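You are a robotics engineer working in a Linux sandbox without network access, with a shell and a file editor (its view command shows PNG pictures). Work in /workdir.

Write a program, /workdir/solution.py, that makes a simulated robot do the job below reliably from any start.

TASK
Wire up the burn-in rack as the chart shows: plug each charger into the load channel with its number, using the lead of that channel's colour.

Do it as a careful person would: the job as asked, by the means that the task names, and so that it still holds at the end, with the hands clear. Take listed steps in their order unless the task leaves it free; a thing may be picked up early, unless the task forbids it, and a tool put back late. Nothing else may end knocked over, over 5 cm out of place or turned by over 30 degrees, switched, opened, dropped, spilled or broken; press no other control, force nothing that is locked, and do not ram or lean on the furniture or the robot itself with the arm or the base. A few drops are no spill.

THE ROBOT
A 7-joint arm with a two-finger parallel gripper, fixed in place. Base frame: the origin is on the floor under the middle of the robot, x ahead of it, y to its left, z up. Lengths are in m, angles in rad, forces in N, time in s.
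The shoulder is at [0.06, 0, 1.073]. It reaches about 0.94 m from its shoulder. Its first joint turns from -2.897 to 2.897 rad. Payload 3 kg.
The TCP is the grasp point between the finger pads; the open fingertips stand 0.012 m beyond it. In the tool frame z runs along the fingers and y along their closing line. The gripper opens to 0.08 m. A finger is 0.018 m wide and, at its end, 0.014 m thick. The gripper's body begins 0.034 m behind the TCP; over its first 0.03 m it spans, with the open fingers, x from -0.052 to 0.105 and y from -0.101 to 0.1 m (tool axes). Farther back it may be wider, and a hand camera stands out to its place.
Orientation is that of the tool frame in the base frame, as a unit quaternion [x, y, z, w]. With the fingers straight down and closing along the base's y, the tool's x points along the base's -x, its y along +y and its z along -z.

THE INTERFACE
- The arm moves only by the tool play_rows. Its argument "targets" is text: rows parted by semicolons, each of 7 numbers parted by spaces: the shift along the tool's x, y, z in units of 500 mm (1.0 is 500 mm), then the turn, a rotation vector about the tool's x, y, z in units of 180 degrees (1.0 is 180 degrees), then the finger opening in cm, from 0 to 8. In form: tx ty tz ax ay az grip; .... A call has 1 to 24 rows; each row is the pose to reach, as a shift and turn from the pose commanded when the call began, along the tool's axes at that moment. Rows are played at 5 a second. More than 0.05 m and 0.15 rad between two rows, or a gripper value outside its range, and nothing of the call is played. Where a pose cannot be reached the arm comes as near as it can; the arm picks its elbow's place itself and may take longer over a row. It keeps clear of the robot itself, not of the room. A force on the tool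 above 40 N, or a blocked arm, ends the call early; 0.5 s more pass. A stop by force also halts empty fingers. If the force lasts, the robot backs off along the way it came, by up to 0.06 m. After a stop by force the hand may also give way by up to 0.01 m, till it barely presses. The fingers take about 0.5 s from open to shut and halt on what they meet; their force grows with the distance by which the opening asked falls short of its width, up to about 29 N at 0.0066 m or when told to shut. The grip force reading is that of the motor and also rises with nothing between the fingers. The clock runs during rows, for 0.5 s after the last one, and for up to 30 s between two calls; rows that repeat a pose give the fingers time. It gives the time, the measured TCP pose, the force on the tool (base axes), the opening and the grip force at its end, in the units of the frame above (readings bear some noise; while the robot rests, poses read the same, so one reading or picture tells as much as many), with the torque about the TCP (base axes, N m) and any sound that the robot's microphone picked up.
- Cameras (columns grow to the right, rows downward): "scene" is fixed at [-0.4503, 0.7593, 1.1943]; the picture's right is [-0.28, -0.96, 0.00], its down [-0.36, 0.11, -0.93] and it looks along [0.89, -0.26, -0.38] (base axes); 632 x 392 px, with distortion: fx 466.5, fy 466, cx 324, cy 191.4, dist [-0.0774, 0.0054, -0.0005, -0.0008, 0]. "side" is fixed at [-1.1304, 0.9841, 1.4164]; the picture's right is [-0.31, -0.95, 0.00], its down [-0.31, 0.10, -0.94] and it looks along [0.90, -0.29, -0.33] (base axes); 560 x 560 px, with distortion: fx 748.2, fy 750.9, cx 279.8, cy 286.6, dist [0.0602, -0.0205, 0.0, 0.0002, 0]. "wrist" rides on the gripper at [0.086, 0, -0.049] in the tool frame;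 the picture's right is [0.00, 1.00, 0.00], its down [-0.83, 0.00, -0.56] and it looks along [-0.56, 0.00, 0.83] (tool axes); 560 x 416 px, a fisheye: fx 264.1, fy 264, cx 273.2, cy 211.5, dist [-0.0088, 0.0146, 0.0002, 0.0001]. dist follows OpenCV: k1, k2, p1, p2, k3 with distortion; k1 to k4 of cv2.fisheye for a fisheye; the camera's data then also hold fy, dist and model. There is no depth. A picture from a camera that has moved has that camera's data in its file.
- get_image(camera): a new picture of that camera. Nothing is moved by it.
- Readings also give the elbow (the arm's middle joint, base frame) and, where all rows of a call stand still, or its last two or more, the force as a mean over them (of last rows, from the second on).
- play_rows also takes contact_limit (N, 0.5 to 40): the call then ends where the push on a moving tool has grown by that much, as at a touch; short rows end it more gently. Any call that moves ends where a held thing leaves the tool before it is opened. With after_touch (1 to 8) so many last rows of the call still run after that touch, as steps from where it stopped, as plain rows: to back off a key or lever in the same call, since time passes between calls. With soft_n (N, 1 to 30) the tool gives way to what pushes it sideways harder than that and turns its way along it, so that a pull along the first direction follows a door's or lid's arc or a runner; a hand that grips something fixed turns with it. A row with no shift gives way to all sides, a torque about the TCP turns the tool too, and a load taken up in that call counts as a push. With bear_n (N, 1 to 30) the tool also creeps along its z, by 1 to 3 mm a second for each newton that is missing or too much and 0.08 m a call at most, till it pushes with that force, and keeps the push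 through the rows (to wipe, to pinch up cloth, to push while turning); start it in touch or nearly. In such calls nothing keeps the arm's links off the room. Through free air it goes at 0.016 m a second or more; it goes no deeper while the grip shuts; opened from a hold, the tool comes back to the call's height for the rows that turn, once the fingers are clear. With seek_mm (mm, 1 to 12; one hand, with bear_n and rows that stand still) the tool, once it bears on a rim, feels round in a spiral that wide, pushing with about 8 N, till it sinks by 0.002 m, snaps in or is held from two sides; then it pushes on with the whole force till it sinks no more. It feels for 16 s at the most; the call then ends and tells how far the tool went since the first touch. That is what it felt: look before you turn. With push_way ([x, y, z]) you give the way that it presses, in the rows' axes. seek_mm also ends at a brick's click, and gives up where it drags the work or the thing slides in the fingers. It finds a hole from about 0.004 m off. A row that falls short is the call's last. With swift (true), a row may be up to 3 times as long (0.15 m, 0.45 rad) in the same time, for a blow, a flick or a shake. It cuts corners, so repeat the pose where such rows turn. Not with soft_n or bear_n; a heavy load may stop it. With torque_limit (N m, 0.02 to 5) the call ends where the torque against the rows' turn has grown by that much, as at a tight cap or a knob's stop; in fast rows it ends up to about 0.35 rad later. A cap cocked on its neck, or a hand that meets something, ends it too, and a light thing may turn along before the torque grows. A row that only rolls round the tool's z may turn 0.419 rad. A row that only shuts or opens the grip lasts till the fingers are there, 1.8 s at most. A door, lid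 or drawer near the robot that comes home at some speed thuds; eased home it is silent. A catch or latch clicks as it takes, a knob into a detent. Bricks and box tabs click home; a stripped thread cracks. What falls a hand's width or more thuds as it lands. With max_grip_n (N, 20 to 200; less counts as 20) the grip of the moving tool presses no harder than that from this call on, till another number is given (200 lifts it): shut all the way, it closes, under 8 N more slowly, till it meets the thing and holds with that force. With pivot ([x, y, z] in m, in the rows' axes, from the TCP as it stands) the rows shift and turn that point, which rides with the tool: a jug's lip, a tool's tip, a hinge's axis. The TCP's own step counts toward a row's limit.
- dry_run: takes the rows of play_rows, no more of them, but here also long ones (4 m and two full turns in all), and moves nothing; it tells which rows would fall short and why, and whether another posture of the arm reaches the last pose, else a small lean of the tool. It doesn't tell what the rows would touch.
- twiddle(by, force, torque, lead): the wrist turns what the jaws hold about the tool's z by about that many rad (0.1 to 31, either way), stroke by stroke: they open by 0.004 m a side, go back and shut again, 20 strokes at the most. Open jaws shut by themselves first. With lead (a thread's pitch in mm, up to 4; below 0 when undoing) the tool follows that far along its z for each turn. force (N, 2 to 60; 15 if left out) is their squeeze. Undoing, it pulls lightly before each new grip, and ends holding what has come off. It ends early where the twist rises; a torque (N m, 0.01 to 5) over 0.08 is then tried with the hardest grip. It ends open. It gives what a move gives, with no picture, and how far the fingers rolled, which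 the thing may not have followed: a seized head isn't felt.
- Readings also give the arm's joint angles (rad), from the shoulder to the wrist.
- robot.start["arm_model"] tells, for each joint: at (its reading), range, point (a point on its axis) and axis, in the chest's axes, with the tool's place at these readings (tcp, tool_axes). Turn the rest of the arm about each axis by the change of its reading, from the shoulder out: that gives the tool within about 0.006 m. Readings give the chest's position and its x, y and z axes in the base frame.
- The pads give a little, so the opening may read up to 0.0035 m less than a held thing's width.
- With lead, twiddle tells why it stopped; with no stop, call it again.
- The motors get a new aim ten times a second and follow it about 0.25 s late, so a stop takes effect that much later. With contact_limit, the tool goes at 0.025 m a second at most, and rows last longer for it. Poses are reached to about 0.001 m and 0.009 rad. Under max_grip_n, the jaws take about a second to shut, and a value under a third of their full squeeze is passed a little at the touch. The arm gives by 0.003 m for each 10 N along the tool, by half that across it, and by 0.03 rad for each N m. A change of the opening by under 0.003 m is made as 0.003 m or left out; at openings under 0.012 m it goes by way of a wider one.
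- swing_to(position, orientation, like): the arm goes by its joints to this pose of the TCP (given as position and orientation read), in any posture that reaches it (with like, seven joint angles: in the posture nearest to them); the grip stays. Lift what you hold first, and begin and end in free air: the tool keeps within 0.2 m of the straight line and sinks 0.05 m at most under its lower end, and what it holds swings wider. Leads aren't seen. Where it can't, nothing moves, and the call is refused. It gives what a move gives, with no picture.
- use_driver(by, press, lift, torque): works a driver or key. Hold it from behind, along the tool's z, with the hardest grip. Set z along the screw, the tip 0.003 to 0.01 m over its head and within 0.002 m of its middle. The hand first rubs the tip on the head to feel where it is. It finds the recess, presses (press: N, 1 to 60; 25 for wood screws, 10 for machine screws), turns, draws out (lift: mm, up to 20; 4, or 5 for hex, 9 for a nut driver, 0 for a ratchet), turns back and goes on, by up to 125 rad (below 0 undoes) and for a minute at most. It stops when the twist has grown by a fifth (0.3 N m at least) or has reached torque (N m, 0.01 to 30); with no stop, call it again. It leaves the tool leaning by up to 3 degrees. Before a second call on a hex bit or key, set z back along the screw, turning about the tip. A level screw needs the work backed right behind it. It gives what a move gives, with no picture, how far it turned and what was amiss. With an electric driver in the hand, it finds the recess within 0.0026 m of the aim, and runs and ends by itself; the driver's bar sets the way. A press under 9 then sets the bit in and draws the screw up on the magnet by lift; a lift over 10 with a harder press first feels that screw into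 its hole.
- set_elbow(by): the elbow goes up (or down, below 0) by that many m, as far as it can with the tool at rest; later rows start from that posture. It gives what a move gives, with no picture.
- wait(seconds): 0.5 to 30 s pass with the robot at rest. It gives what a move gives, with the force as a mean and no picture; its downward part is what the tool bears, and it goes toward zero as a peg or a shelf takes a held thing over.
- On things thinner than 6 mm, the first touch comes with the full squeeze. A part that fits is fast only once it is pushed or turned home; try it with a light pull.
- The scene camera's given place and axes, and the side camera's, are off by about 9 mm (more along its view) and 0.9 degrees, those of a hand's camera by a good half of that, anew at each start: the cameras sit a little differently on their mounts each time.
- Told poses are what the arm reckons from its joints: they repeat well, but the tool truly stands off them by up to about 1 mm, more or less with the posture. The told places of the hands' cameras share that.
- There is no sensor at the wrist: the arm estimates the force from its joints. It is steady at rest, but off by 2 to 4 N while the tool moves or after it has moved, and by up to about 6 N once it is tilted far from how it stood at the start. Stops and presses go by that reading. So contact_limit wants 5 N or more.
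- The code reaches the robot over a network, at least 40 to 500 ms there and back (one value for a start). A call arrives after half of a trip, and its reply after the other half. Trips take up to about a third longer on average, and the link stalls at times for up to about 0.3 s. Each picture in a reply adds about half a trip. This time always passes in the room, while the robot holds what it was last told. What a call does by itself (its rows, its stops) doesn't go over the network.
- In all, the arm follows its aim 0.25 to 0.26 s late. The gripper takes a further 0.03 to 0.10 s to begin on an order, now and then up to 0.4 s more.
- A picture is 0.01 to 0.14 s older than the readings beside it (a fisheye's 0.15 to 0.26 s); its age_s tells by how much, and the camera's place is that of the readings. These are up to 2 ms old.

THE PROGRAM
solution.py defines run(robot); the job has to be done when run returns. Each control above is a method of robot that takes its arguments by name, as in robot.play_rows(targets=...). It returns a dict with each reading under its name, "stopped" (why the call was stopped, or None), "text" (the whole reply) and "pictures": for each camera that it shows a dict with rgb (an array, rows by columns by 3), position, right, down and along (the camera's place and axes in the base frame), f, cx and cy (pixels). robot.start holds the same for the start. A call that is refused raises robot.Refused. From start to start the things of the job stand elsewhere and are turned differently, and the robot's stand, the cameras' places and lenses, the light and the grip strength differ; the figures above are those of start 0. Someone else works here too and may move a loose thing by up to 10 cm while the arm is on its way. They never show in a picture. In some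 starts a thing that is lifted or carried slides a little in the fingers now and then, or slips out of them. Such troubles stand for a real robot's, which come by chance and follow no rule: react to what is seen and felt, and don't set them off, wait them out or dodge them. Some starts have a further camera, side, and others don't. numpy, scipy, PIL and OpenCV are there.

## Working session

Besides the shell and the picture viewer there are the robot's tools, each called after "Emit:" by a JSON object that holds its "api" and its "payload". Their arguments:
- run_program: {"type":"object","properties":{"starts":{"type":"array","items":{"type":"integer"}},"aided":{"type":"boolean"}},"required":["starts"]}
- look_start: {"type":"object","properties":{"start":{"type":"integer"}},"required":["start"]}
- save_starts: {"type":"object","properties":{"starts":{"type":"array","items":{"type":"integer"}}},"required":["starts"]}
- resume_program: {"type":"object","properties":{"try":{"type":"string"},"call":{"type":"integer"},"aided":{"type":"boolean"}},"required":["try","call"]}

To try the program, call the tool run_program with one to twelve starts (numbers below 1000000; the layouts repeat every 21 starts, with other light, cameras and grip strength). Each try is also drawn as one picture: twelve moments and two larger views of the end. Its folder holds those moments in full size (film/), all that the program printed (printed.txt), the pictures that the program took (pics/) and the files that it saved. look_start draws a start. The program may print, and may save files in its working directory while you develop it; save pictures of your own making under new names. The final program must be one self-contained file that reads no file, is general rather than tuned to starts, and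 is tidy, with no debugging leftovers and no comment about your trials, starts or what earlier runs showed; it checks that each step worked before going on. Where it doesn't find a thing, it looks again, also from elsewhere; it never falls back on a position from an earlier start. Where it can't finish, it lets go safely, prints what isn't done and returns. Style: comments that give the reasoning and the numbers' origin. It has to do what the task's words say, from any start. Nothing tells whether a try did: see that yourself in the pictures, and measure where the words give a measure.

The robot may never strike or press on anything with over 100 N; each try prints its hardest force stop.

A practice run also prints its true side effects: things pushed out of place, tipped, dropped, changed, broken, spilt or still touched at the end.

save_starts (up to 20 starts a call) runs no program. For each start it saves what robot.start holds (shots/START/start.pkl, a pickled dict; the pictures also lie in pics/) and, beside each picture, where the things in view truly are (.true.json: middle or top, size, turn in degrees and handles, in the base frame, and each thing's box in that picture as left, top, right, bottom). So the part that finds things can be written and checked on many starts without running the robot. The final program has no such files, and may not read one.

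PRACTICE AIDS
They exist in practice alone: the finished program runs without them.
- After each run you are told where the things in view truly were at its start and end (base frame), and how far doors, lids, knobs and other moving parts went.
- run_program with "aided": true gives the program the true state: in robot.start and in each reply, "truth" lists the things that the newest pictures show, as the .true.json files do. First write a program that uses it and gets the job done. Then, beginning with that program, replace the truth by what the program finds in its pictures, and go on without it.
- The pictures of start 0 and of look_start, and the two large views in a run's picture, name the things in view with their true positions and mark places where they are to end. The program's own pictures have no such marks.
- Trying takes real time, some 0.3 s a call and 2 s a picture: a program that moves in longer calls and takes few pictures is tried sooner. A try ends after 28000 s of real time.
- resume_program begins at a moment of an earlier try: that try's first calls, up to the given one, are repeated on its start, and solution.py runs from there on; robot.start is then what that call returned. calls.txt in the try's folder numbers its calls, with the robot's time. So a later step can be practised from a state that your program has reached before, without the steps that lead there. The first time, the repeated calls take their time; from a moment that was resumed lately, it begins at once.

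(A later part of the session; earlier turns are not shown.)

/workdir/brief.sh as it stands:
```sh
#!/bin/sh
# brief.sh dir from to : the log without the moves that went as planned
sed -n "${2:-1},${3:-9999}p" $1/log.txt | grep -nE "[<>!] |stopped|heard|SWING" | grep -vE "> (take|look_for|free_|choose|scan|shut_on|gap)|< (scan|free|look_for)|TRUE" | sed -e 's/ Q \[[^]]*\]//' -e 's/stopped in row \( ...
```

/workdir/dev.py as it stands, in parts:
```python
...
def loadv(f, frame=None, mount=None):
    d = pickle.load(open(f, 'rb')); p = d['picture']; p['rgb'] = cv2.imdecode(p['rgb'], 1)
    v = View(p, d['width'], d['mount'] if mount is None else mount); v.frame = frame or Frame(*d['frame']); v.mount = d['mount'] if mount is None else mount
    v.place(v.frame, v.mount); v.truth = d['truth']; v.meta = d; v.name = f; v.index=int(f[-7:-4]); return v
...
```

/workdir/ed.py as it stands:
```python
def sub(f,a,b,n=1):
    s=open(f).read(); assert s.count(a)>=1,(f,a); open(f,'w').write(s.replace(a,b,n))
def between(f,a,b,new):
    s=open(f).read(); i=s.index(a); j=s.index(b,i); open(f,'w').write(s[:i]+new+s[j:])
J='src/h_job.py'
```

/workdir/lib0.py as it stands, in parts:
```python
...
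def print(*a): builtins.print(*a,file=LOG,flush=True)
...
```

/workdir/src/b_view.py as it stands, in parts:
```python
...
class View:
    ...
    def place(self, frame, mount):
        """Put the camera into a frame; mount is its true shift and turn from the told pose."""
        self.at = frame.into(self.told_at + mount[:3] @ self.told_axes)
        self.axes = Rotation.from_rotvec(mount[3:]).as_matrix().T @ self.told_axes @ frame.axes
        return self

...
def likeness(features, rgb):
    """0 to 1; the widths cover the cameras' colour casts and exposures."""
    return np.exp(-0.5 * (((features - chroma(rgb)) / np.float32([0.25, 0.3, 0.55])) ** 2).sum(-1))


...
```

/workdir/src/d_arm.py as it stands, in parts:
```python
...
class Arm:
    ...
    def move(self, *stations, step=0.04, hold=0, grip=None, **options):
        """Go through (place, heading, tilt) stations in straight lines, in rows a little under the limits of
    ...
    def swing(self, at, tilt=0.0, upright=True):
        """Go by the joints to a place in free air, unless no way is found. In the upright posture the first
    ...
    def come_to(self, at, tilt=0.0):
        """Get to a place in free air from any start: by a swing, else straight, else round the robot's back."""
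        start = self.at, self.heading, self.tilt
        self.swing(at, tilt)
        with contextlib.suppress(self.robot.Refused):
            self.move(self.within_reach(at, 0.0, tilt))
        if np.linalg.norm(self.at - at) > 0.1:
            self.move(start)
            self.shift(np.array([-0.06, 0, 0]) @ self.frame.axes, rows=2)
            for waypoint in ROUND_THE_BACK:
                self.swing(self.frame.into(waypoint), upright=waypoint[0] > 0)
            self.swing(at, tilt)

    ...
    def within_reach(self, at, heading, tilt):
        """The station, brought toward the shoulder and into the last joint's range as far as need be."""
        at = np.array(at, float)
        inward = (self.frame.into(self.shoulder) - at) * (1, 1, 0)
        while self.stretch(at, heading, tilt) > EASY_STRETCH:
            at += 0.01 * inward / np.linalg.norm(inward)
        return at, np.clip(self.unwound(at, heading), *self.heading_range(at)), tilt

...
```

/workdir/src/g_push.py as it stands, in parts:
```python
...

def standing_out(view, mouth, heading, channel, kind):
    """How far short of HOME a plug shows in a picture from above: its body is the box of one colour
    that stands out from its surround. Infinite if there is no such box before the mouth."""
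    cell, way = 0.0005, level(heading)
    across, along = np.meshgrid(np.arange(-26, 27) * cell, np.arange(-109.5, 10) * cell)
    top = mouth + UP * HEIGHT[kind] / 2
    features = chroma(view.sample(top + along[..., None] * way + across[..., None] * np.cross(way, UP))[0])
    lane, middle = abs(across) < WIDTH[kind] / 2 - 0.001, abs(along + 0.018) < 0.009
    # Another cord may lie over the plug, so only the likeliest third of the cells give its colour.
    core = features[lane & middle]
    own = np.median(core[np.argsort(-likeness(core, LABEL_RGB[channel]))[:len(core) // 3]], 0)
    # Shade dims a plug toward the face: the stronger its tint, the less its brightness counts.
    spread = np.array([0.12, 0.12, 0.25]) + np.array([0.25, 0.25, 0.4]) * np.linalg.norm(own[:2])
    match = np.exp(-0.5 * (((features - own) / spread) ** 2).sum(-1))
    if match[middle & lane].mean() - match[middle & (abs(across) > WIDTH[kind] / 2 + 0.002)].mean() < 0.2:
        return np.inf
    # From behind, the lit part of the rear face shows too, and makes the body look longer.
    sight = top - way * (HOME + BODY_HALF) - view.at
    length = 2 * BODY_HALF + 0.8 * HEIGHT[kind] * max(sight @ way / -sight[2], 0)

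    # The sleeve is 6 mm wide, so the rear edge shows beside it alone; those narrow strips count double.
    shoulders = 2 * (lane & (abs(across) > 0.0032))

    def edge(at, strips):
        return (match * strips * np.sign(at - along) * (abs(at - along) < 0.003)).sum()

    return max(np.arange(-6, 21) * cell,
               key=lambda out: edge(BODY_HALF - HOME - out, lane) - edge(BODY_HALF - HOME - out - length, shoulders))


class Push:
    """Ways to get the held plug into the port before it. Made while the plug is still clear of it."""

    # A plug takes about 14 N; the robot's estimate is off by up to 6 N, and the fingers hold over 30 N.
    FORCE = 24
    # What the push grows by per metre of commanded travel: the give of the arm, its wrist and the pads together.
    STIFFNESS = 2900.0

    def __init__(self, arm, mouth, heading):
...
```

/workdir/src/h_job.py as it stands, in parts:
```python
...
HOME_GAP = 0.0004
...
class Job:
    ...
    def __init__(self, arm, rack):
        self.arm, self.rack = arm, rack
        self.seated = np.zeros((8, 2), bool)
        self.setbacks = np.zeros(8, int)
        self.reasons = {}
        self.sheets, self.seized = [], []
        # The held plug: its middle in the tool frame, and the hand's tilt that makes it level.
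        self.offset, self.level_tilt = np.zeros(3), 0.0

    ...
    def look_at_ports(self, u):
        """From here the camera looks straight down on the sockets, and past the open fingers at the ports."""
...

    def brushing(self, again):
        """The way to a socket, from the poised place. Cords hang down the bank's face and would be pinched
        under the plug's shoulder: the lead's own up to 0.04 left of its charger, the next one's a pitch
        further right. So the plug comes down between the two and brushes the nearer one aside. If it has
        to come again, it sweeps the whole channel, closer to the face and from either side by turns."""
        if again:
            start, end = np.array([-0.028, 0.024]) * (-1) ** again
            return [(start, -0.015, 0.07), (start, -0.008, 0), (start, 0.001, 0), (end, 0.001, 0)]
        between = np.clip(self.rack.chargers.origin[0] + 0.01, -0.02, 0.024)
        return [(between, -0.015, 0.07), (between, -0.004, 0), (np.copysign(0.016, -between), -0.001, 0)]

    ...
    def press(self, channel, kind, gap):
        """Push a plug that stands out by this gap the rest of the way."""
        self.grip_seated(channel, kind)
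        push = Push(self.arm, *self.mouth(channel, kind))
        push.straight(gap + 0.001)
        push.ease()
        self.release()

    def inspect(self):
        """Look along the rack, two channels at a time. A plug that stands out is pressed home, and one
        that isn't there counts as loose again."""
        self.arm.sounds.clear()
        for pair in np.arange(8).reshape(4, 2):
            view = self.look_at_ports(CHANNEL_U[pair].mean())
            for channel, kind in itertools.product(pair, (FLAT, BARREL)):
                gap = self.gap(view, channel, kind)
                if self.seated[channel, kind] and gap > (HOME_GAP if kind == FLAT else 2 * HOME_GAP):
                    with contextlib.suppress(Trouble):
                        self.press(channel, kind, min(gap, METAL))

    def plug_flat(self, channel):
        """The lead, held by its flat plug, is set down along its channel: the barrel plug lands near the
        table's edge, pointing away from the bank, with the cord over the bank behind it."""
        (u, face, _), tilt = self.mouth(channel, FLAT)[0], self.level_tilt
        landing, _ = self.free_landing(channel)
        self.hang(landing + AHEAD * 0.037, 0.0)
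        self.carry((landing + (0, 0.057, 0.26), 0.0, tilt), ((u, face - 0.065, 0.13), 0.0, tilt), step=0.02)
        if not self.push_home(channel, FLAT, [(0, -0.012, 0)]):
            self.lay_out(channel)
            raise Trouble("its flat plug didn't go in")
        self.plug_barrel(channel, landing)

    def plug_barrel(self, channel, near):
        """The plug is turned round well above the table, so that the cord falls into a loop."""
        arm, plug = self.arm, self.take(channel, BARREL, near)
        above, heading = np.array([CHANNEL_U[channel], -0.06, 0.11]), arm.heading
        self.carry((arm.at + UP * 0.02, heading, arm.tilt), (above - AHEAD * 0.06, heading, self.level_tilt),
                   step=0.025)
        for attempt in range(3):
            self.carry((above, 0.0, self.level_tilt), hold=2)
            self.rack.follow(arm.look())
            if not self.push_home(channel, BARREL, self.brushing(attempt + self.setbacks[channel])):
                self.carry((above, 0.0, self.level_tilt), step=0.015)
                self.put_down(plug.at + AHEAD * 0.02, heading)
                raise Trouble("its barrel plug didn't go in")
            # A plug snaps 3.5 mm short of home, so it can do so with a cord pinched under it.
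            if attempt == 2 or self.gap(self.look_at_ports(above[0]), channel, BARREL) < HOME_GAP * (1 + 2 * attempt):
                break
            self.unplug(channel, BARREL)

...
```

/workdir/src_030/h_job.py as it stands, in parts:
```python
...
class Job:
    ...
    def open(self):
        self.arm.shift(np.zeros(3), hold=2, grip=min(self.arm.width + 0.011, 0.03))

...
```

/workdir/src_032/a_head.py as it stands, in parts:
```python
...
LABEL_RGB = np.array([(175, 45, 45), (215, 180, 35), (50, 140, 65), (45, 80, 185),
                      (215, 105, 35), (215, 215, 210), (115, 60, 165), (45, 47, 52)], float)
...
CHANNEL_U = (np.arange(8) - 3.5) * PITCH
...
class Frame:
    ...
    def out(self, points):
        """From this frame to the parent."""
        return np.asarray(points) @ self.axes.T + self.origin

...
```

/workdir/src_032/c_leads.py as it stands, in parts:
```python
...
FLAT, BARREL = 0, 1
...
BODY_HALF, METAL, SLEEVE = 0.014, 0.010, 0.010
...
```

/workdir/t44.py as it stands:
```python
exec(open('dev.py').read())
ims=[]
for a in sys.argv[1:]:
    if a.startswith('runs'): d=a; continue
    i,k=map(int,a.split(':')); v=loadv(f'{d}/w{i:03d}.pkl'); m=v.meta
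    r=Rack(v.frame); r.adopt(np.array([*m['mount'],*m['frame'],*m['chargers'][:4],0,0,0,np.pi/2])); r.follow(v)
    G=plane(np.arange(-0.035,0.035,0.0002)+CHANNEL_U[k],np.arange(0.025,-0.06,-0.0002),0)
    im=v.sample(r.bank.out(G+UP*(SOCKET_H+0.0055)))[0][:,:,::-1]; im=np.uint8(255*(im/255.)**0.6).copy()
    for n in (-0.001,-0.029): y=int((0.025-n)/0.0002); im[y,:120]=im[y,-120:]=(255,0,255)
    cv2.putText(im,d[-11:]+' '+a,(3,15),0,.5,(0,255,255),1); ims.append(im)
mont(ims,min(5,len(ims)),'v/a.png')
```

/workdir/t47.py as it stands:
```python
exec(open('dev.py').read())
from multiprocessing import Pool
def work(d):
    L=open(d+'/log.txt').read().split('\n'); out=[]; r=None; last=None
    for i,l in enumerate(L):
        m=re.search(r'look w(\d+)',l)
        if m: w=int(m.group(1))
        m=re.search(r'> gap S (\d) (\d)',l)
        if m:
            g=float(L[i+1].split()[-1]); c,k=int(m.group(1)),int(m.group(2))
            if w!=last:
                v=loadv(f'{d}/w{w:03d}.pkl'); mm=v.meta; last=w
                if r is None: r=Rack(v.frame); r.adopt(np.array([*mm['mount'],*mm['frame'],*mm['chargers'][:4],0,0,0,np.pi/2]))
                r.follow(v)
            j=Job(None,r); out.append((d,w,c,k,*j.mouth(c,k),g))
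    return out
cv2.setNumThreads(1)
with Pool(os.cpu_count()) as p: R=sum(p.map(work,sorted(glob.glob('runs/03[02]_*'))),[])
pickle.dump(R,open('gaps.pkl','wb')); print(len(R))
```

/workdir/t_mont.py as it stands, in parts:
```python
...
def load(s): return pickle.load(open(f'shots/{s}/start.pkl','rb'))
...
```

```bash
cd /workdir; for s in 86 16 120; do head -9 runs/046_start$s/log.txt | cut -c1-190; done
```

```text
 #1 t2 8 at [-68.8, -334.7, 336.0] miss 198.8 h-0.49 t-0.01 q7 0.83 F [-2.3, -1.3, 0.3] w 0.0799  Q [0.36, -1.3, 1.11, 2.33, 1.06, 1.71] out of reach, approached as far as the arm can: row 3
 #2 t4 3 at [-103.5, -429.0, 348.4] miss 1.2 h-0.74 t0.01 q7 1.27 F [-2.9, 0.3, -0.1] w 0.0799  Q [0.5, -1.41, 1.08, 2.27, 1.11, 1.83]
 #3 t5 2 at [-144.1, -473.3, 348.0] miss 0.6 h-0.74 t0.01 q7 1.40 F [-1.6, 1.3, -0.7] w 0.0799  Q [0.51, -1.41, 1.11, 2.16, 1.16, 1.84]
 SWING [0.0496, -0.8107, 0.4597] [1.56, -1.17, 0.9, 2.1, 0.86, 1.86, 1.62] None gles: [1.562, -1.171, 0.904, 2.105, 0.855, 1.864, 1.616] | elbow: [-0.0069, -0.2711, 1.2431] | chest position:
 SWING [0.4173, -0.9259, 0.3602] [2.81, -0.82, 1.03, 2.33, 0.7, 1.38, -3.52] None  | joint angles: [2.806, -0.824, 1.035, 2.325, 0.696, 1.377, -3.515] | elbow: [0.2289, -0.134, 1.319] | ches
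 SWING [0.5174, -0.1417, 0.3603] [-0.0, -0.48, 0.23, 2.46, 0.12, 1.15, -0.59] None -0.003, -0.48, 0.227, 2.464, 0.119, 1.15, -0.586] | elbow: [-0.014, 0.0191, 1.3899] | chest position: [0.00
 SWING [-0.0002, -0.1501, 0.3101] [1.0, -0.2, 0.48, 2.33, 0.11, 1.0, 0.68] None t angles: [0.997, -0.199, 0.48, 2.325, 0.108, 0.995, 0.681] | elbow: [0.0331, 0.0288, 1.3971] | chest position
 #8 t31 3 at [0.3, -149.6, 310.0] miss 0.5 h0.01 t-0.00 q7 0.67 F [-1.9, 0.2, 0.9] w 0.0799  Q [1.0, -0.2, 0.48, 2.33, 0.11, 1.0]
 look w000 [-0.0001, -0.1492, 0.3102] t 31.4
 SWING [0.0004, -0.1501, 0.3098] [1.07, -0.24, 0.04, 2.39, 0.01, 0.99, 0.32] None  angles: [1.068, -0.236, 0.037, 2.389, 0.012, 0.988, 0.318] | elbow: [0.0601, 0.0071, 1.4] | chest position:
 #2 t4 1 at [-0.1, -150.1, 310.0] miss 0.1 h0.00 t0.00 q7 0.31 F [-0.1, -0.5, 0.0] w 0.08  Q [1.07, -0.24, 0.04, 2.39, 0.01, 0.99]
 #3 t6 3 at [-0.0, -150.0, 310.0] miss 0.0 h0.00 t0.00 q7 0.31 F [-0.4, -0.5, 0.1] w 0.08  Q [1.07, -0.24, 0.04, 2.39, 0.01, 0.99]
 look w000 [0.0, -0.1498, 0.3101] t 5.9
 #5 t9 9 at [-199.8, -80.7, 178.3] miss 1.8 h0.00 t0.10 q7 0.78 F [0.3, 0.5, 0.2] w 0.08  Q [1.25, 0.43, 0.19, 1.92, -0.21, 0.73]
 look w001 [-0.1997, -0.0801, 0.1782] t 9.2
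 #7 t12 6 at [-129.7, 19.9, 150.3] miss 0.5 h0.00 t0.45 q7 0.96 F [-0.1, -0.2, 0.3] w 0.08  Q [1.3, 0.53, -0.07, 1.93, -0.56, 0.31]
 look w002 [-0.1296, 0.0201, 0.1503] t 11.8
 #9 t15 11 at [-80.4, -60.1, 150.6] miss 0.7 h0.90 t-0.00 q7 -0.26 F [-0.1, 0.4, -0.1] w 0.08  Q [0.78, 0.43, 0.47, 2.04, -0.29, 0.74]
 SWING [0.0002, -0.1497, 0.3098] [1.2, -0.26, 0.09, 2.41, 0.03, 0.99, 0.52] None ngles: [1.203, -0.255, 0.091, 2.407, 0.03, 0.99, 0.515] | elbow: [0.0528, 0.0031, 1.4001] | chest position: [
 #2 t4 1 at [-0.1, -149.8, 309.9] miss 0.3 h-0.00 t-0.00 q7 0.52 F [-0.2, 1.4, -2.5] w 0.0802  Q [1.2, -0.26, 0.09, 2.41, 0.03, 0.99]
 #3 t5 3 at [-0.1, -149.8, 309.9] miss 0.3 h-0.00 t-0.00 q7 0.52 F [-0.2, 1.4, -2.4] w 0.0802  Q [1.2, -0.26, 0.09, 2.41, 0.03, 0.99]
 look w000 [-0.0001, -0.15, 0.3101] t 5.0
 #5 t8 9 at [-200.1, -80.1, 179.8] miss 0.3 h0.00 t0.10 q7 0.92 F [1.4, 0.9, -2.2] w 0.0802  Q [1.34, 0.45, 0.2, 1.89, -0.23, 0.76]
 look w001 [-0.2003, -0.0802, 0.1802] t 7.6
 #7 t10 6 at [-130.2, 19.4, 149.9] miss 0.6 h0.00 t0.45 q7 1.11 F [1.4, 1.7, -2.9] w 0.0802  Q [1.42, 0.52, -0.1, 1.94, -0.59, 0.36]
 look w002 [-0.1303, 0.0194, 0.1498] t 9.5
 #9 t12 11 at [-79.4, -59.1, 150.0] miss 1.1 h0.90 t0.01 q7 -0.15 F [2.0, 0.2, -2.4] w 0.0802  Q [0.88, 0.41, 0.46, 2.07, -0.26, 0.71]
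```

```bash
cd /workdir; cat > /tmp/e.py <<'E'
exec(open('/workdir/ed.py').read())
D='src/d_arm.py'
sub(D,'''        start = self.at, self.heading, self.tilt
        self.swing(at, tilt)
        with contextlib.suppress(self.robot.Refused):
            self.move(self.within_reach(at, 0.0, tilt))
''','''        start, (at, heading, tilt) = (self.at, self.heading, self.tilt), self.within_reach(at, 0.0, tilt)
        self.swing(at, tilt)
        with contextlib.suppress(self.robot.Refused):
            self.move((at, heading, tilt))
''')
E
python3 /tmp/e.py; grep -n "look w" runs/039_start134/log.txt | awk '$5+0>0.06 || $4+0>0.06' | grep -E ", 0.0(69|70)" | cut -c1-80; cat half.py; python3 half.py runs/039_start134 64 96 121 122
```

```text
113:       look w018 [-0.2178, 0.0701, 0.1602] t 133.7
210:       look w028 [-0.1559, 0.0698, 0.1605] t 245.9
344:       look w044 [0.031, 0.0698, 0.1606] t 381.1
476:       look w060 [0.2163, 0.0703, 0.1598] t 514.4
509:       look w062 [0.2167, 0.0701, 0.1602] t 549.8
596:       look w072 [0.1548, 0.0705, 0.1601] t 647.7
829:       look w096 [0.0927, 0.0699, 0.1605] t 983.5
911:       look w106 [-0.0932, 0.0708, 0.1601] t 1078.0
946:       look w108 [-0.0929, 0.0698, 0.1602] t 1121.4
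1027:       look w118 [-0.0316, 0.0695, 0.16] t 1218.5
1039:   look w119 [-0.1864, 0.0699, 0.1594] t 1230.6
1067:   look w121 [0.0616, 0.0698, 0.1592] t 1235.7
1093:   look w122 [0.1855, 0.0698, 0.1603] t 1261.9
exec(open('dev.py').read())
ims=[]
for a in sys.argv[1:]:
    if a.startswith('runs'): d=a; continue
    v=loadv(f'{d}/w{int(a):03d}.pkl'); im=v.rgb[::-1,::-1,::-1].copy()
    cv2.putText(im,d[-8:]+' '+a,(3,15),0,.5,(0,255,255),1); ims.append(im)
mont(ims,min(3,len(ims)),'v/a.png')
```

View /workdir/v/a.png

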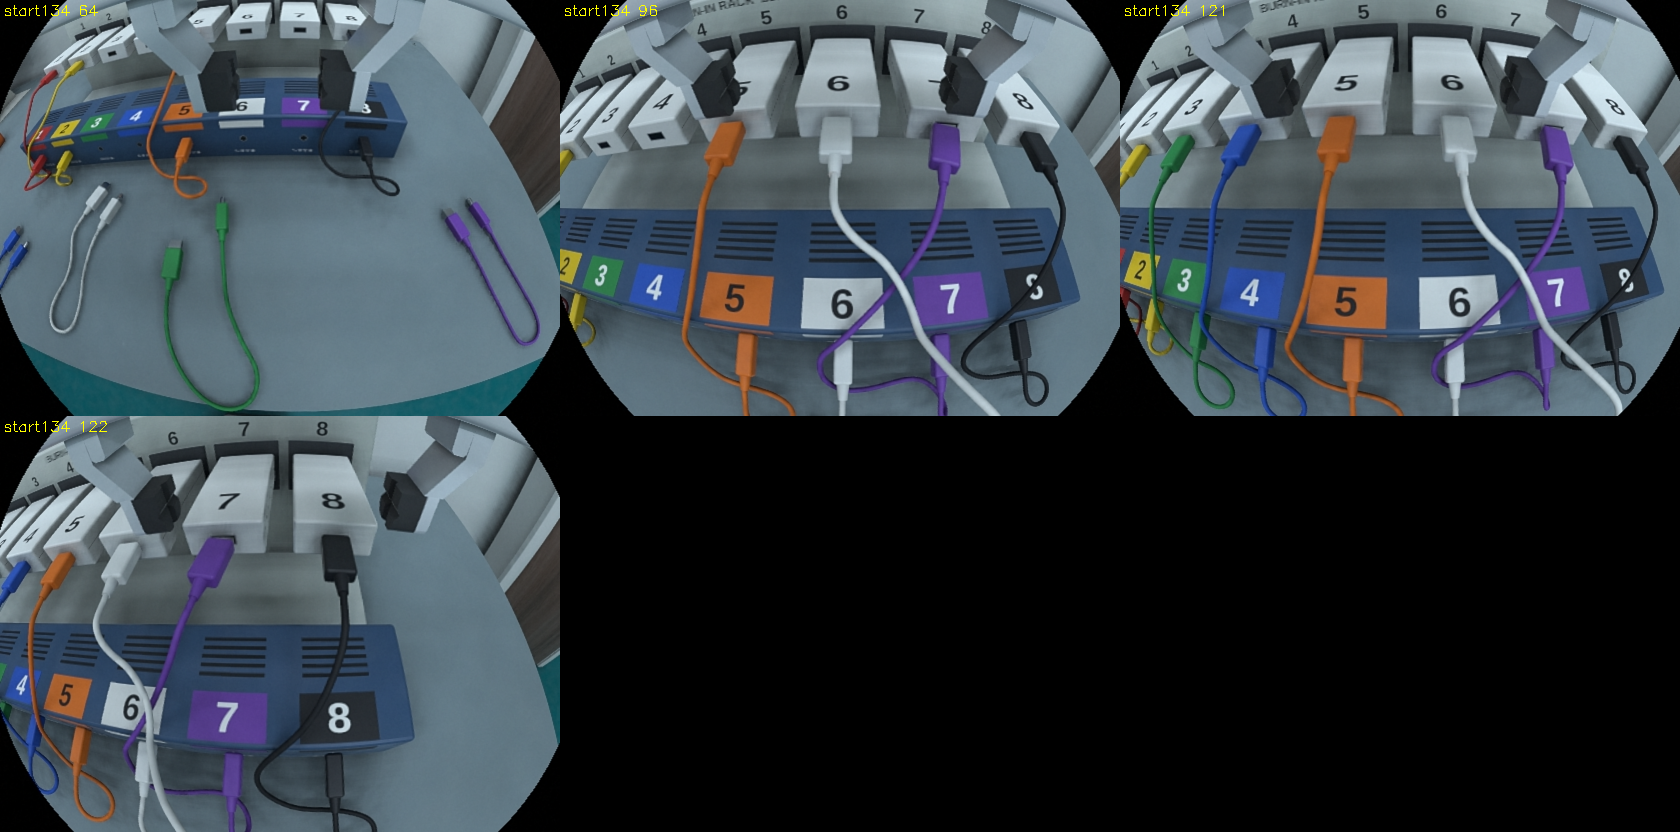

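```bash
cd /workdir; sed -i "s/runs\/03\[02\]_\*/runs\/03[029]_*/" t47.py; OMP_NUM_THREADS=1 python3 t47.py; cat > t48.py <<'E'
exec(open('dev.py').read())
R=pickle.load(open('gaps.pkl','rb'))
src=open('src/g_push.py').read(); f=src[src.index('def standing_out'):src.index('class Push')]
a='    # From behind, the lit'
f2=f.replace('def standing_out','def so2').replace(a,'    if channel<7: match=np.maximum(match,0.5*np.clip(2*likeness(features,LABEL_RGB[channel+1]),0,1))\n'+a)
f3=f.replace('def standing_out','def so3').replace(a,'    if channel<7: match=np.maximum(match,0.5*(likeness(features,LABEL_RGB[channel+1])>0.2))\n'+a)
exec(f2); exec(f3)
last=None; out=[]
for d,w,c,k,m,h,g in R:
    if (d,w)!=last: v=loadv(f'{d}/w{w:03d}.pkl'); last=d,w
    out.append((d,w,c,k,g,*[fn(v,m,h,c,k) for fn in (standing_out,so2,so3)]))
A=np.array([o[4:] for o in out]); K=np.array([o[3] for o in out])
for k in (0,1):
    print(k,[( int((A[K==k,i]>0.0004).sum()), int((A[K==k,i]>0.0008).sum()), int(np.isinf(A[K==k,i]).sum())) for i in range(4)])
for o in out:
    if np.isfinite(o[5]) and max(o[5:])>0.0004 and (np.ptp(o[5:])>0.0004 or '039' in o[0]): print(o[0][-11:],'%d:%d'%o[1:3],o[3],np.round(np.array(o[4:])*1000,1))
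E
python3 t48.py
```

```text
1810
0 [(53, 51, 46), (54, 50, 46), (56, 50, 46), (58, 50, 46)]
1 [(153, 136, 92), (141, 118, 92), (132, 110, 92), (132, 110, 92)]
030_start65 77:3 1 [1.  0.5 0.  0. ]
030_start65 92:3 1 [8.  7.5 7.  7. ]
030_start65 116:3 1 [7.5 6.  7.5 7.5]
030_start65 117:5 1 [ 4.   4.  -1.5 -1.5]
030_start70 94:6 0 [0.  0.  0.5 0.5]
030_start71 109:4 1 [ 6.5  5.  -2.5 -2.5]
030_start71 110:6 0 [0.  0.  0.5 0.5]
032_start94 58:4 1 [2.5 2.  2.  2.5]
032_start96 502:4 0 [-0.5 -0.5  0.   0.5]
032_start96 552:4 0 [-0.5 -0.5  0.   0.5]
032_start98 67:1 1 [ 4.   3.5 -1.5 -1.5]
032_start98 119:1 1 [ 3.5  3.5 -2.  -2. ]
032_start98 136:1 1 [ 5.5  4.  -1.5 -1.5]
032_start98 144:1 1 [ 4.5  4.5 -2.  -2. ]
032_start98 158:1 1 [ 4.5  4.  -2.  -2. ]
032_start99 107:0 1 [0.  0.  0.5 0.5]
39_start126 102:2 1 [ 0.5  0.5 -3.  -3. ]
39_start128 98:7 1 [1. 1. 1. 1.]
39_start131 95:1 0 [1. 1. 1. 1.]
39_start131 96:3 1 [3.5 3.5 4.  4. ]
39_start133 55:7 1 [0.  0.5 0.5 0.5]
39_start134 60:7 1 [1.5 0.5 0.5 0.5]
39_start134 106:2 1 [0.5 0.5 0.5 0.5]
39_start134 121:5 1 [ 5.   5.5 -1.  -1. ]
39_start134 122:6 0 [2.5 2.5 2.5 2.5]
039_start96 25:7 1 [0.5 0.5 0.5 0.5]
039_start96 27:7 1 [3.5 3.5 3.5 3.5]
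039_start96 38:6 1 [1. 1. 1. 1.]
039_start96 107:1 1 [1. 1. 1. 1.]
039_start98 28:7 1 [0. 1. 1. 1.]
```

```bash
cd /workdir; python3 t44.py runs/030_start65 117:5 116:3 runs/030_start71 109:4 runs/039_start126 102:2 runs/039_start128 98:7 runs/039_start131 96:3 runs/039_start96 25:7 27:7 38:6 107:1
```

```text
(no output)
```

View /workdir/v/a.png

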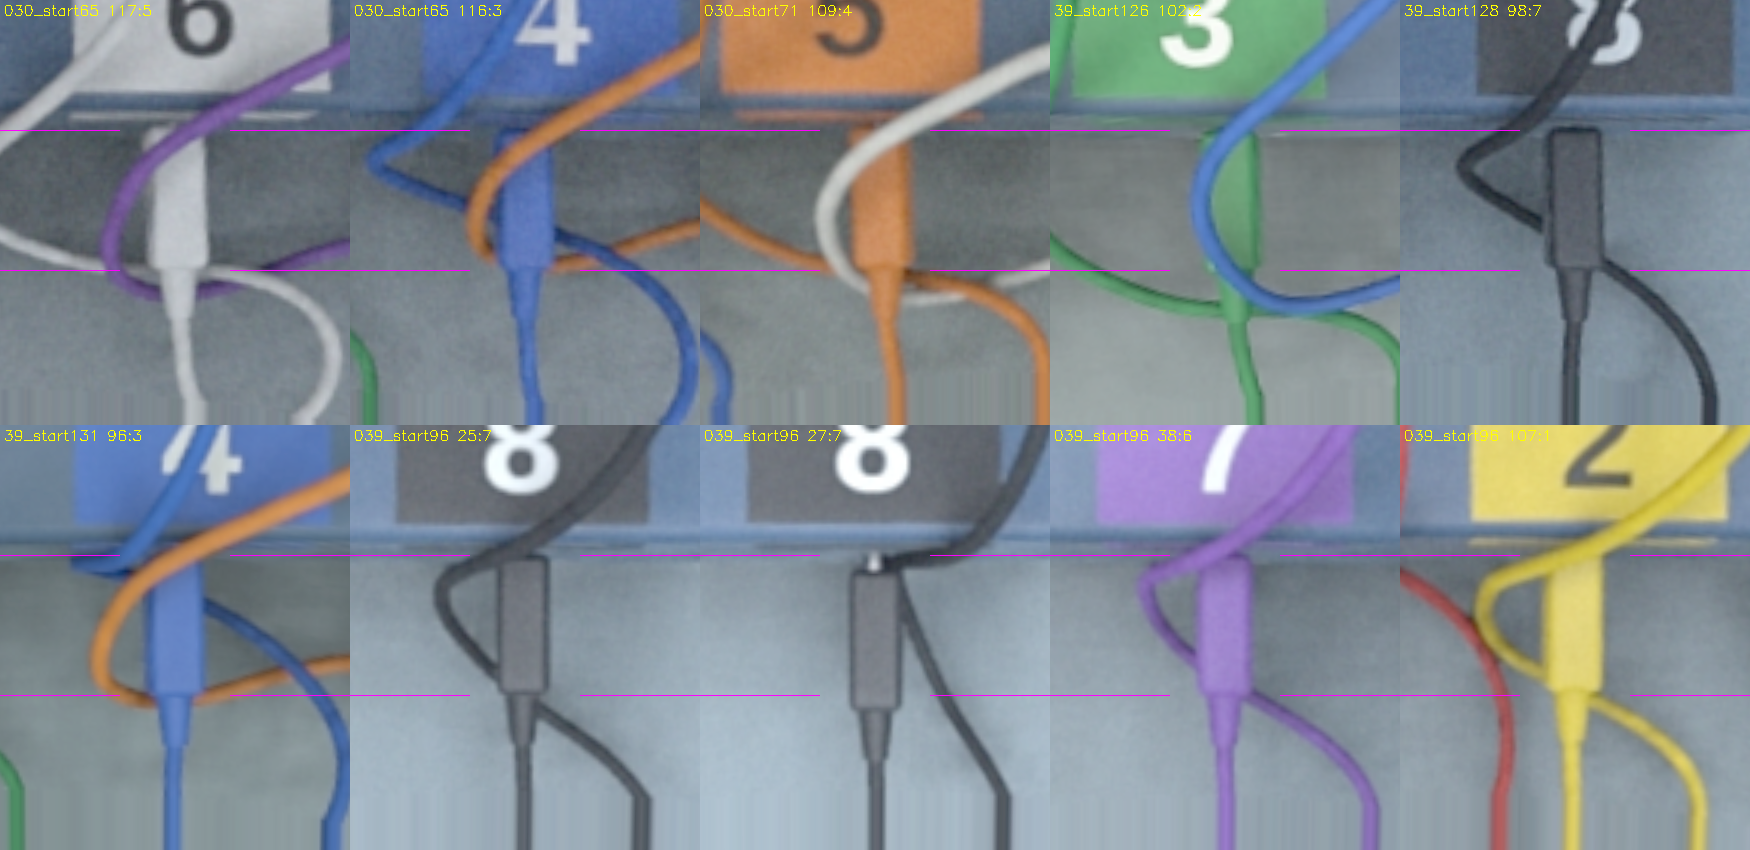

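```bash
cd /workdir; cat >> t48.py <<'E'
S=sorted([o for o in out if o[3]==1 and (0.0004<o[6]<0.005 or 0.0004<o[4]<0.003)],key=lambda o:o[6])
print(len(S),[(round(o[6]*1000,1),round(o[4]*1000,1)) for o in S])
open('/tmp/args','w').write(' '.join('%s %d:%d'%o[:3] for o in S))
E
python3 t48.py | tail -1; sed -e 's/np.arange(-0.035,0.035,0.0002)/np.arange(-0.018,0.018,0.0002)/; s/np.arange(0.025,-0.06,-0.0002)/np.arange(0.01,-0.042,-0.0002)/; s/(0.025-n)/(0.01-n)/; s/:120/:40/; s/-120:/-40:/; s/min(5,/min(9,/; s/d\[-11:\]/d[-3:]/' t44.py > t50.py; python3 t50.py $(cat /tmp/args)
```

```text
49 [(np.float64(-3.0), 0.5), (np.float64(-1.5), 2.0), (np.float64(-1.5), 2.0), (np.float64(-1.5), 1.5), (np.float64(-0.5), 1.0), (np.float64(0.0), 1.0), (np.float64(0.0), 0.5), (np.float64(0.0), 0.5), (np.float64(0.0), 0.5), (np.float64(0.0), 0.5), (np.float64(0.0), 1.5), (np.float64(0.5), 0.0), (np.float64(0.5), 0.5), (np.float64(0.5), 0.5), (np.float64(0.5), 0.0), (np.float64(0.5), 0.5), (np.float64(0.5), 0.5), (np.float64(0.5), 0.5), (np.float64(0.5), 0.0), (np.float64(0.5), 0.0), (np.float64(0.5), 0.0), (np.float64(0.5), 0.0), (np.float64(0.5), 0.0), (np.float64(0.5), 3.5), (np.float64(0.5), 0.5), (np.float64(0.5), 0.5), (np.float64(0.5), 0.5), (np.float64(0.5), 0.5), (np.float64(0.5), 0.0), (np.float64(0.5), 0.0), (np.float64(0.5), 1.5), (np.float64(0.5), 0.5), (np.float64(0.5), 0.5), (np.float64(1.0), 1.0), (np.float64(1.0), 1.0), (np.float64(1.0), 1.0), (np.float64(1.0), 1.0), (np.float64(1.0), 1.0), (np.float64(1.0), 0.0), (np.float64(1.5), 1.0), (np.float64(1.5), 0.5), (np.float64(1.5), 1.5), (np.float64(1.5), 1.5), (np.float64(1.5), 1.5), (np.float64(2.0), 2.0), (np.float64(2.0), 2.0), (np.float64(2.0), 2.5), (np.float64(3.5), 3.5), (np.float64(4.0), 3.5)]
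```

View /workdir/v/a.png

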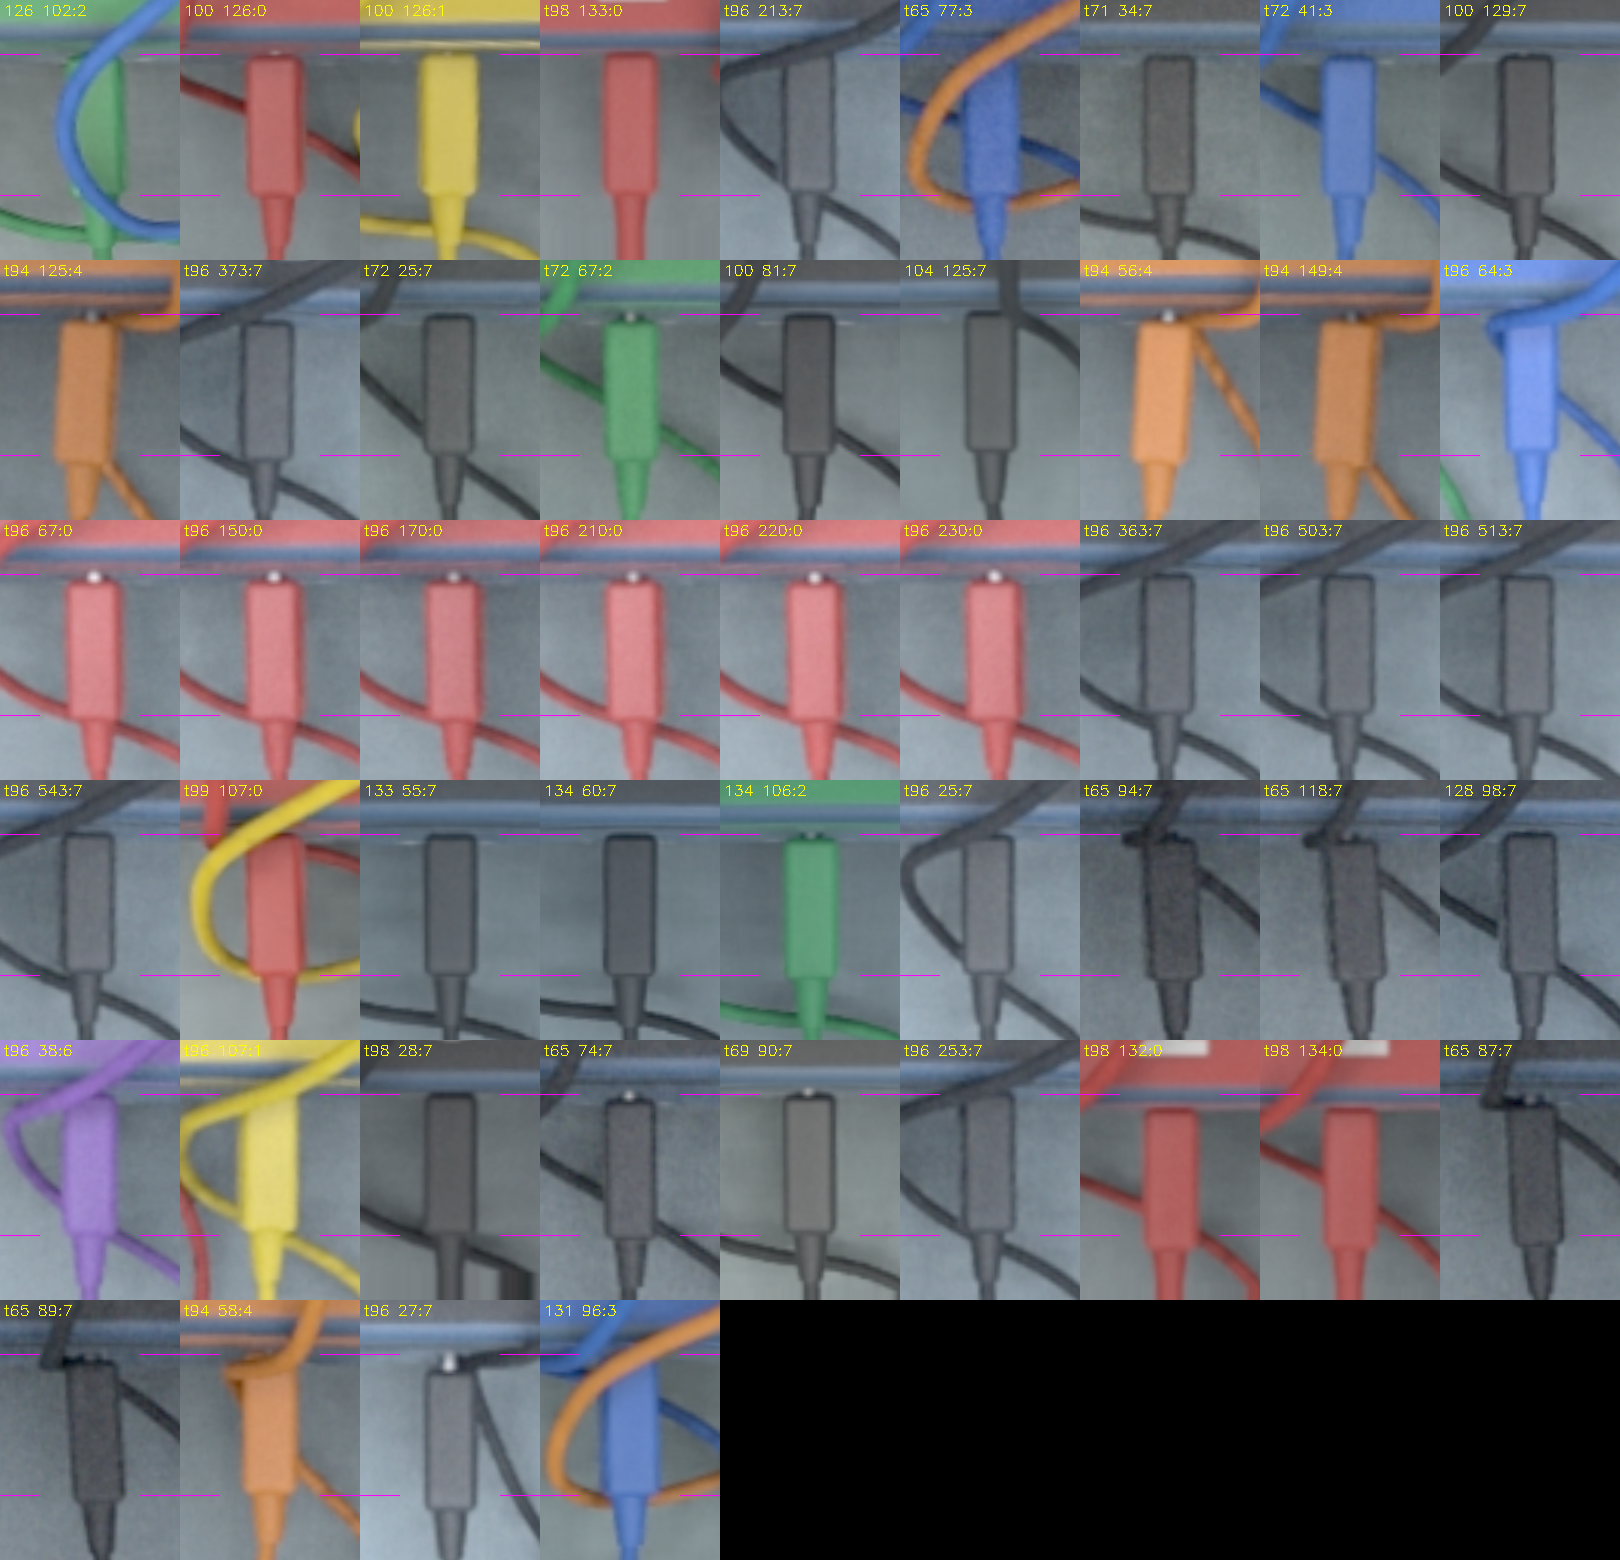

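```bash
cd /workdir; cat > /tmp/e.py <<'E'
exec(open('/workdir/ed.py').read())
sub('src/g_push.py','    # From behind, the lit','''    # The next channel's cord often lies across the plug, and then tells nothing either way.
    match = np.maximum(match, np.minimum(likeness(features, LABEL_RGB[(channel + 1) % 8]), 0.5))
    # From behind, the lit''')
sub(J,'''        self.setbacks = np.zeros(8, int)
''','''        self.setbacks, self.socket_tries = np.zeros((2, 8), int)
''')
between(J,'    def brushing(self','        between = np.clip','''    def brushing(self, channel):
        """The way to a socket, from the poised place. Cords hang down the bank's face and would be pinched
        under the plug's shoulder: the lead's own up to 0.04 left of its charger, the next one's a pitch
        further right. So the plug comes down between the two and brushes the nearer one aside. If it has
        to come again, it sweeps the whole channel, closer to the face and from either side by turns."""
        again = self.socket_tries[channel] % 3
        self.socket_tries[channel] += 1
        if again:
            start, end = np.array([-0.028, 0.024]) * (-1) ** again
            return [(start, -0.015, 0.07), (start, -0.008, 0), (start, 0.001, 0), (end, 0.001, 0)]
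''')
sub(J,'self.brushing(attempt + self.setbacks[channel])','self.brushing(channel)')
between(J,'    def inspect(self','    def plug_flat','''    def inspect(self):
        """Look along the rack, two channels at a time. A plug that stands out is pressed home, and one that
        isn't there counts as loose again. A press calls for another round of looks. Cords can make a barrel
        plug seem to stand out, so it has more tolerance than a flat one, and one press instead of two."""
        self.arm.sounds.clear()
        presses_left, pressed = np.tile((2, 1), (8, 1)), True
        while pressed:
            pressed = False
            for pair in np.arange(8).reshape(4, 2):
                view = self.look_at_ports(CHANNEL_U[pair].mean())
                for channel, kind in itertools.product(pair, (FLAT, BARREL)):
                    gap = self.gap(view, channel, kind)
                    if self.seated[channel, kind] and presses_left[channel, kind] and gap > (1 + kind) * HOME_GAP:
                        presses_left[channel, kind], pressed = presses_left[channel, kind] - 1, True
                        with contextlib.suppress(Trouble):
                            self.press(channel, kind, min(gap, METAL))

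''')
E
python3 /tmp/e.py; W=150 ./brief.sh runs/039_start98 | awk -F: '$1>400 && $1<1000' | grep -v "< gap -\|< gap 0.0$\|heard: snap\|push_home" | head -90; grep -n "look w" runs/039_start98/log.txt | awk -F: '$1>440 && $1<960' | awk '{printf "%s%s ", $1,$3}'
```

```text
401: SWING [-0.0002, -0.1503, 0.31] [1.23, -0.24, 0.09, 2.39, 0.02, 0.99, 0.51] None 7, 2.393, 0.019, 0.986, 0.511] | elbow: [0.0548, 0.008, 1.399] | 
420: > wire 2 [0.0105, -0.0639, 0.0045] 
432:   < take P(green flat [0.0109, -0.0633, 0.0041] h0.17 p0.01 r0.00 m0.03)
433:   > plug_flat 2 
448:     > plug_barrel 2 [-0.113, -0.177, 0.0] 
454:       ! TROUBLE take its barrel plug can't be gripped
455: > let_go 
468: > plug_barrel 2 [-0.0784, -0.1635, 0.0063] 
474:   ! TROUBLE take its barrel plug can't be gripped
475: > let_go 
488: > rehang 2 
489:   > unplug 2 0 
495:     #277 t513 9 at [-93.3, 46.2, 120.4] miss 0.5 h-0.00 t0.10 q7 0.63 F [-0.8, -0.6, 0.6] w 0.0153  heard: pop stops so far: 1, the hardest at 40
497:   > plug_flat 2 
512:     > plug_barrel 2 [-0.123, -0.177, 0.0] 
525:       < take P(green barrel [-0.1156, -0.1745, 0.0055] h-2.97 p-0.07 r0.07 m0.04)
569: > wire 4 [0.2189, -0.1434, 0.0045] 
581:   < take P(orange flat [0.2183, -0.1423, 0.0047] h0.40 p0.02 r0.00 m0.03)
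582:   > plug_flat 4 
597:     > plug_barrel 4 [0.041, -0.177, 0.0] 
610:       < take P(orange barrel [0.0719, -0.1759, 0.0072] h-2.70 p-0.05 r0.27 m0.03)
652: > wire 3 [-0.2523, -0.1167, 0.0045] 
664:   < take P(blue flat [-0.2525, -0.1165, 0.0042] h0.05 p0.02 r0.00 m0.03)
665:   > plug_flat 3 
680:     > plug_barrel 3 [-0.111, -0.177, 0.0] 
686:       ! TROUBLE take its barrel plug can't be gripped
687: > let_go 
700: > plug_barrel 3 [-0.0825, -0.1684, 0.0063] 
709:   ! TROUBLE take its barrel plug can't be gripped
710: > let_go 
724: > rehang 3 
725:   > unplug 3 0 
731:     #417 t770 9 at [-31.0, 46.5, 120.4] miss 1.0 h0.00 t0.10 q7 0.26 F [-1.1, 0.3, -1.6] w 0.0151  heard: pop stops so far: 1, the hardest at 40 
733:   > plug_flat 3 
747:     > plug_barrel 3 [-0.131, -0.177, 0.0] 
760:       < take P(blue barrel [-0.1371, -0.1711, 0.0056] h2.72 p-0.06 r0.07 m0.03)
771:         #441 t825 24 at [-30.9, -19.5, 37.9] miss 7.5 h0.00 t0.06 q7 0.23 F [-1.0, -1.4, -2.6] w 0.0103 {'contact_limit': 24} stops so far: 1, th
774:         #444 t829 6 at [-31.1, -18.3, 38.1] miss 1.3 h-0.00 t0.04 q7 0.24 F [0.1, -11.3, -0.2] w 0.0103 {'seek_mm': 4, 'bear_n': 24} : [0.001, 0.
801: > wire 0 [-0.0584, -0.1503, 0.0045] 
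819:     ! TROUBLE shut_on the fingers shut to 0.0086 m
820: > let_go 
835: > wire 0 [-0.0068, -0.1609, 0.0045] 
847:     ! TROUBLE shut_on the fingers shut to 0.0103 m
848: > let_go 
861: > lay_anew 0 
862:   > seize 0 
866:     < choose G([-0.0545, -0.1518, 0.0166] h-0.19 t0.10 o0.0235 f0.0038 c0.95)
871:   > lay_out 0 
892: > wire 0 [0.3013, -0.1178, 0.0045] 
898:     > drag S P(red flat [0.3002, -0.1184, 0.0045] h-2.51 p0.00 r0.00 m0.02) 
900:       ! TROUBLE choose there is no room to grip its lead
901: > let_go 
916: > wire 0 [0.3003, -0.1172, 0.0045] 
929:   < take P(red flat [0.301, -0.1185, 0.0066] h-2.56 p-0.18 r0.00 m0.03)
930:   > plug_flat 0 
945:     > plug_barrel 0 [-0.187, -0.177, 0.0] 
958:       < take P(red barrel [-0.1689, -0.1661, 0.0045] h-2.74 p0.04 r-0.01 m0.04)
985:       < gap 0.0015
986:       > unplug 0 1 
992:         #574 t1059 9 at [-216.6, -42.4, 40.1] miss 1.1 h-0.00 t0.10 q7 0.17 F [-1.8, -0.1, 0.0] w 0.0103  heard: pop stops so far: 1, the hardest
452:w055 460:w056 462:w057 464:w058 466:w059 472:w060 480:w061 482:w062 484:w063 486:w064 516:w065 520:w066 529:w067 546:w068 555:w069 557:w070 559:w071 561:w072 573:w073 576:w074 601:w075 605:w076 614:w077 631:w078 640:w079 642:w080 644:w081 646:w082 656:w083 659:w084 684:w085 692:w086 694:w087 696:w088 698:w089 704:w090 708:w091 716:w092 718:w093 720:w094 722:w095 751:w096 755:w097 763:w098 782:w099 791:w100 793:w101 795:w102 797:w103 805:w104 808:w105 811:w106 814:w107 825:w108 827:w109 829:w110 831:w111 839:w112 842:w113 853:w114 855:w115 857:w116 859:w117 865:w118 882:w119 884:w120 886:w121 888:w122 896:w123 906:w124 908:w125 910:w126 912:w127 920:w128 924:w129 949:w130 953:w131 
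```

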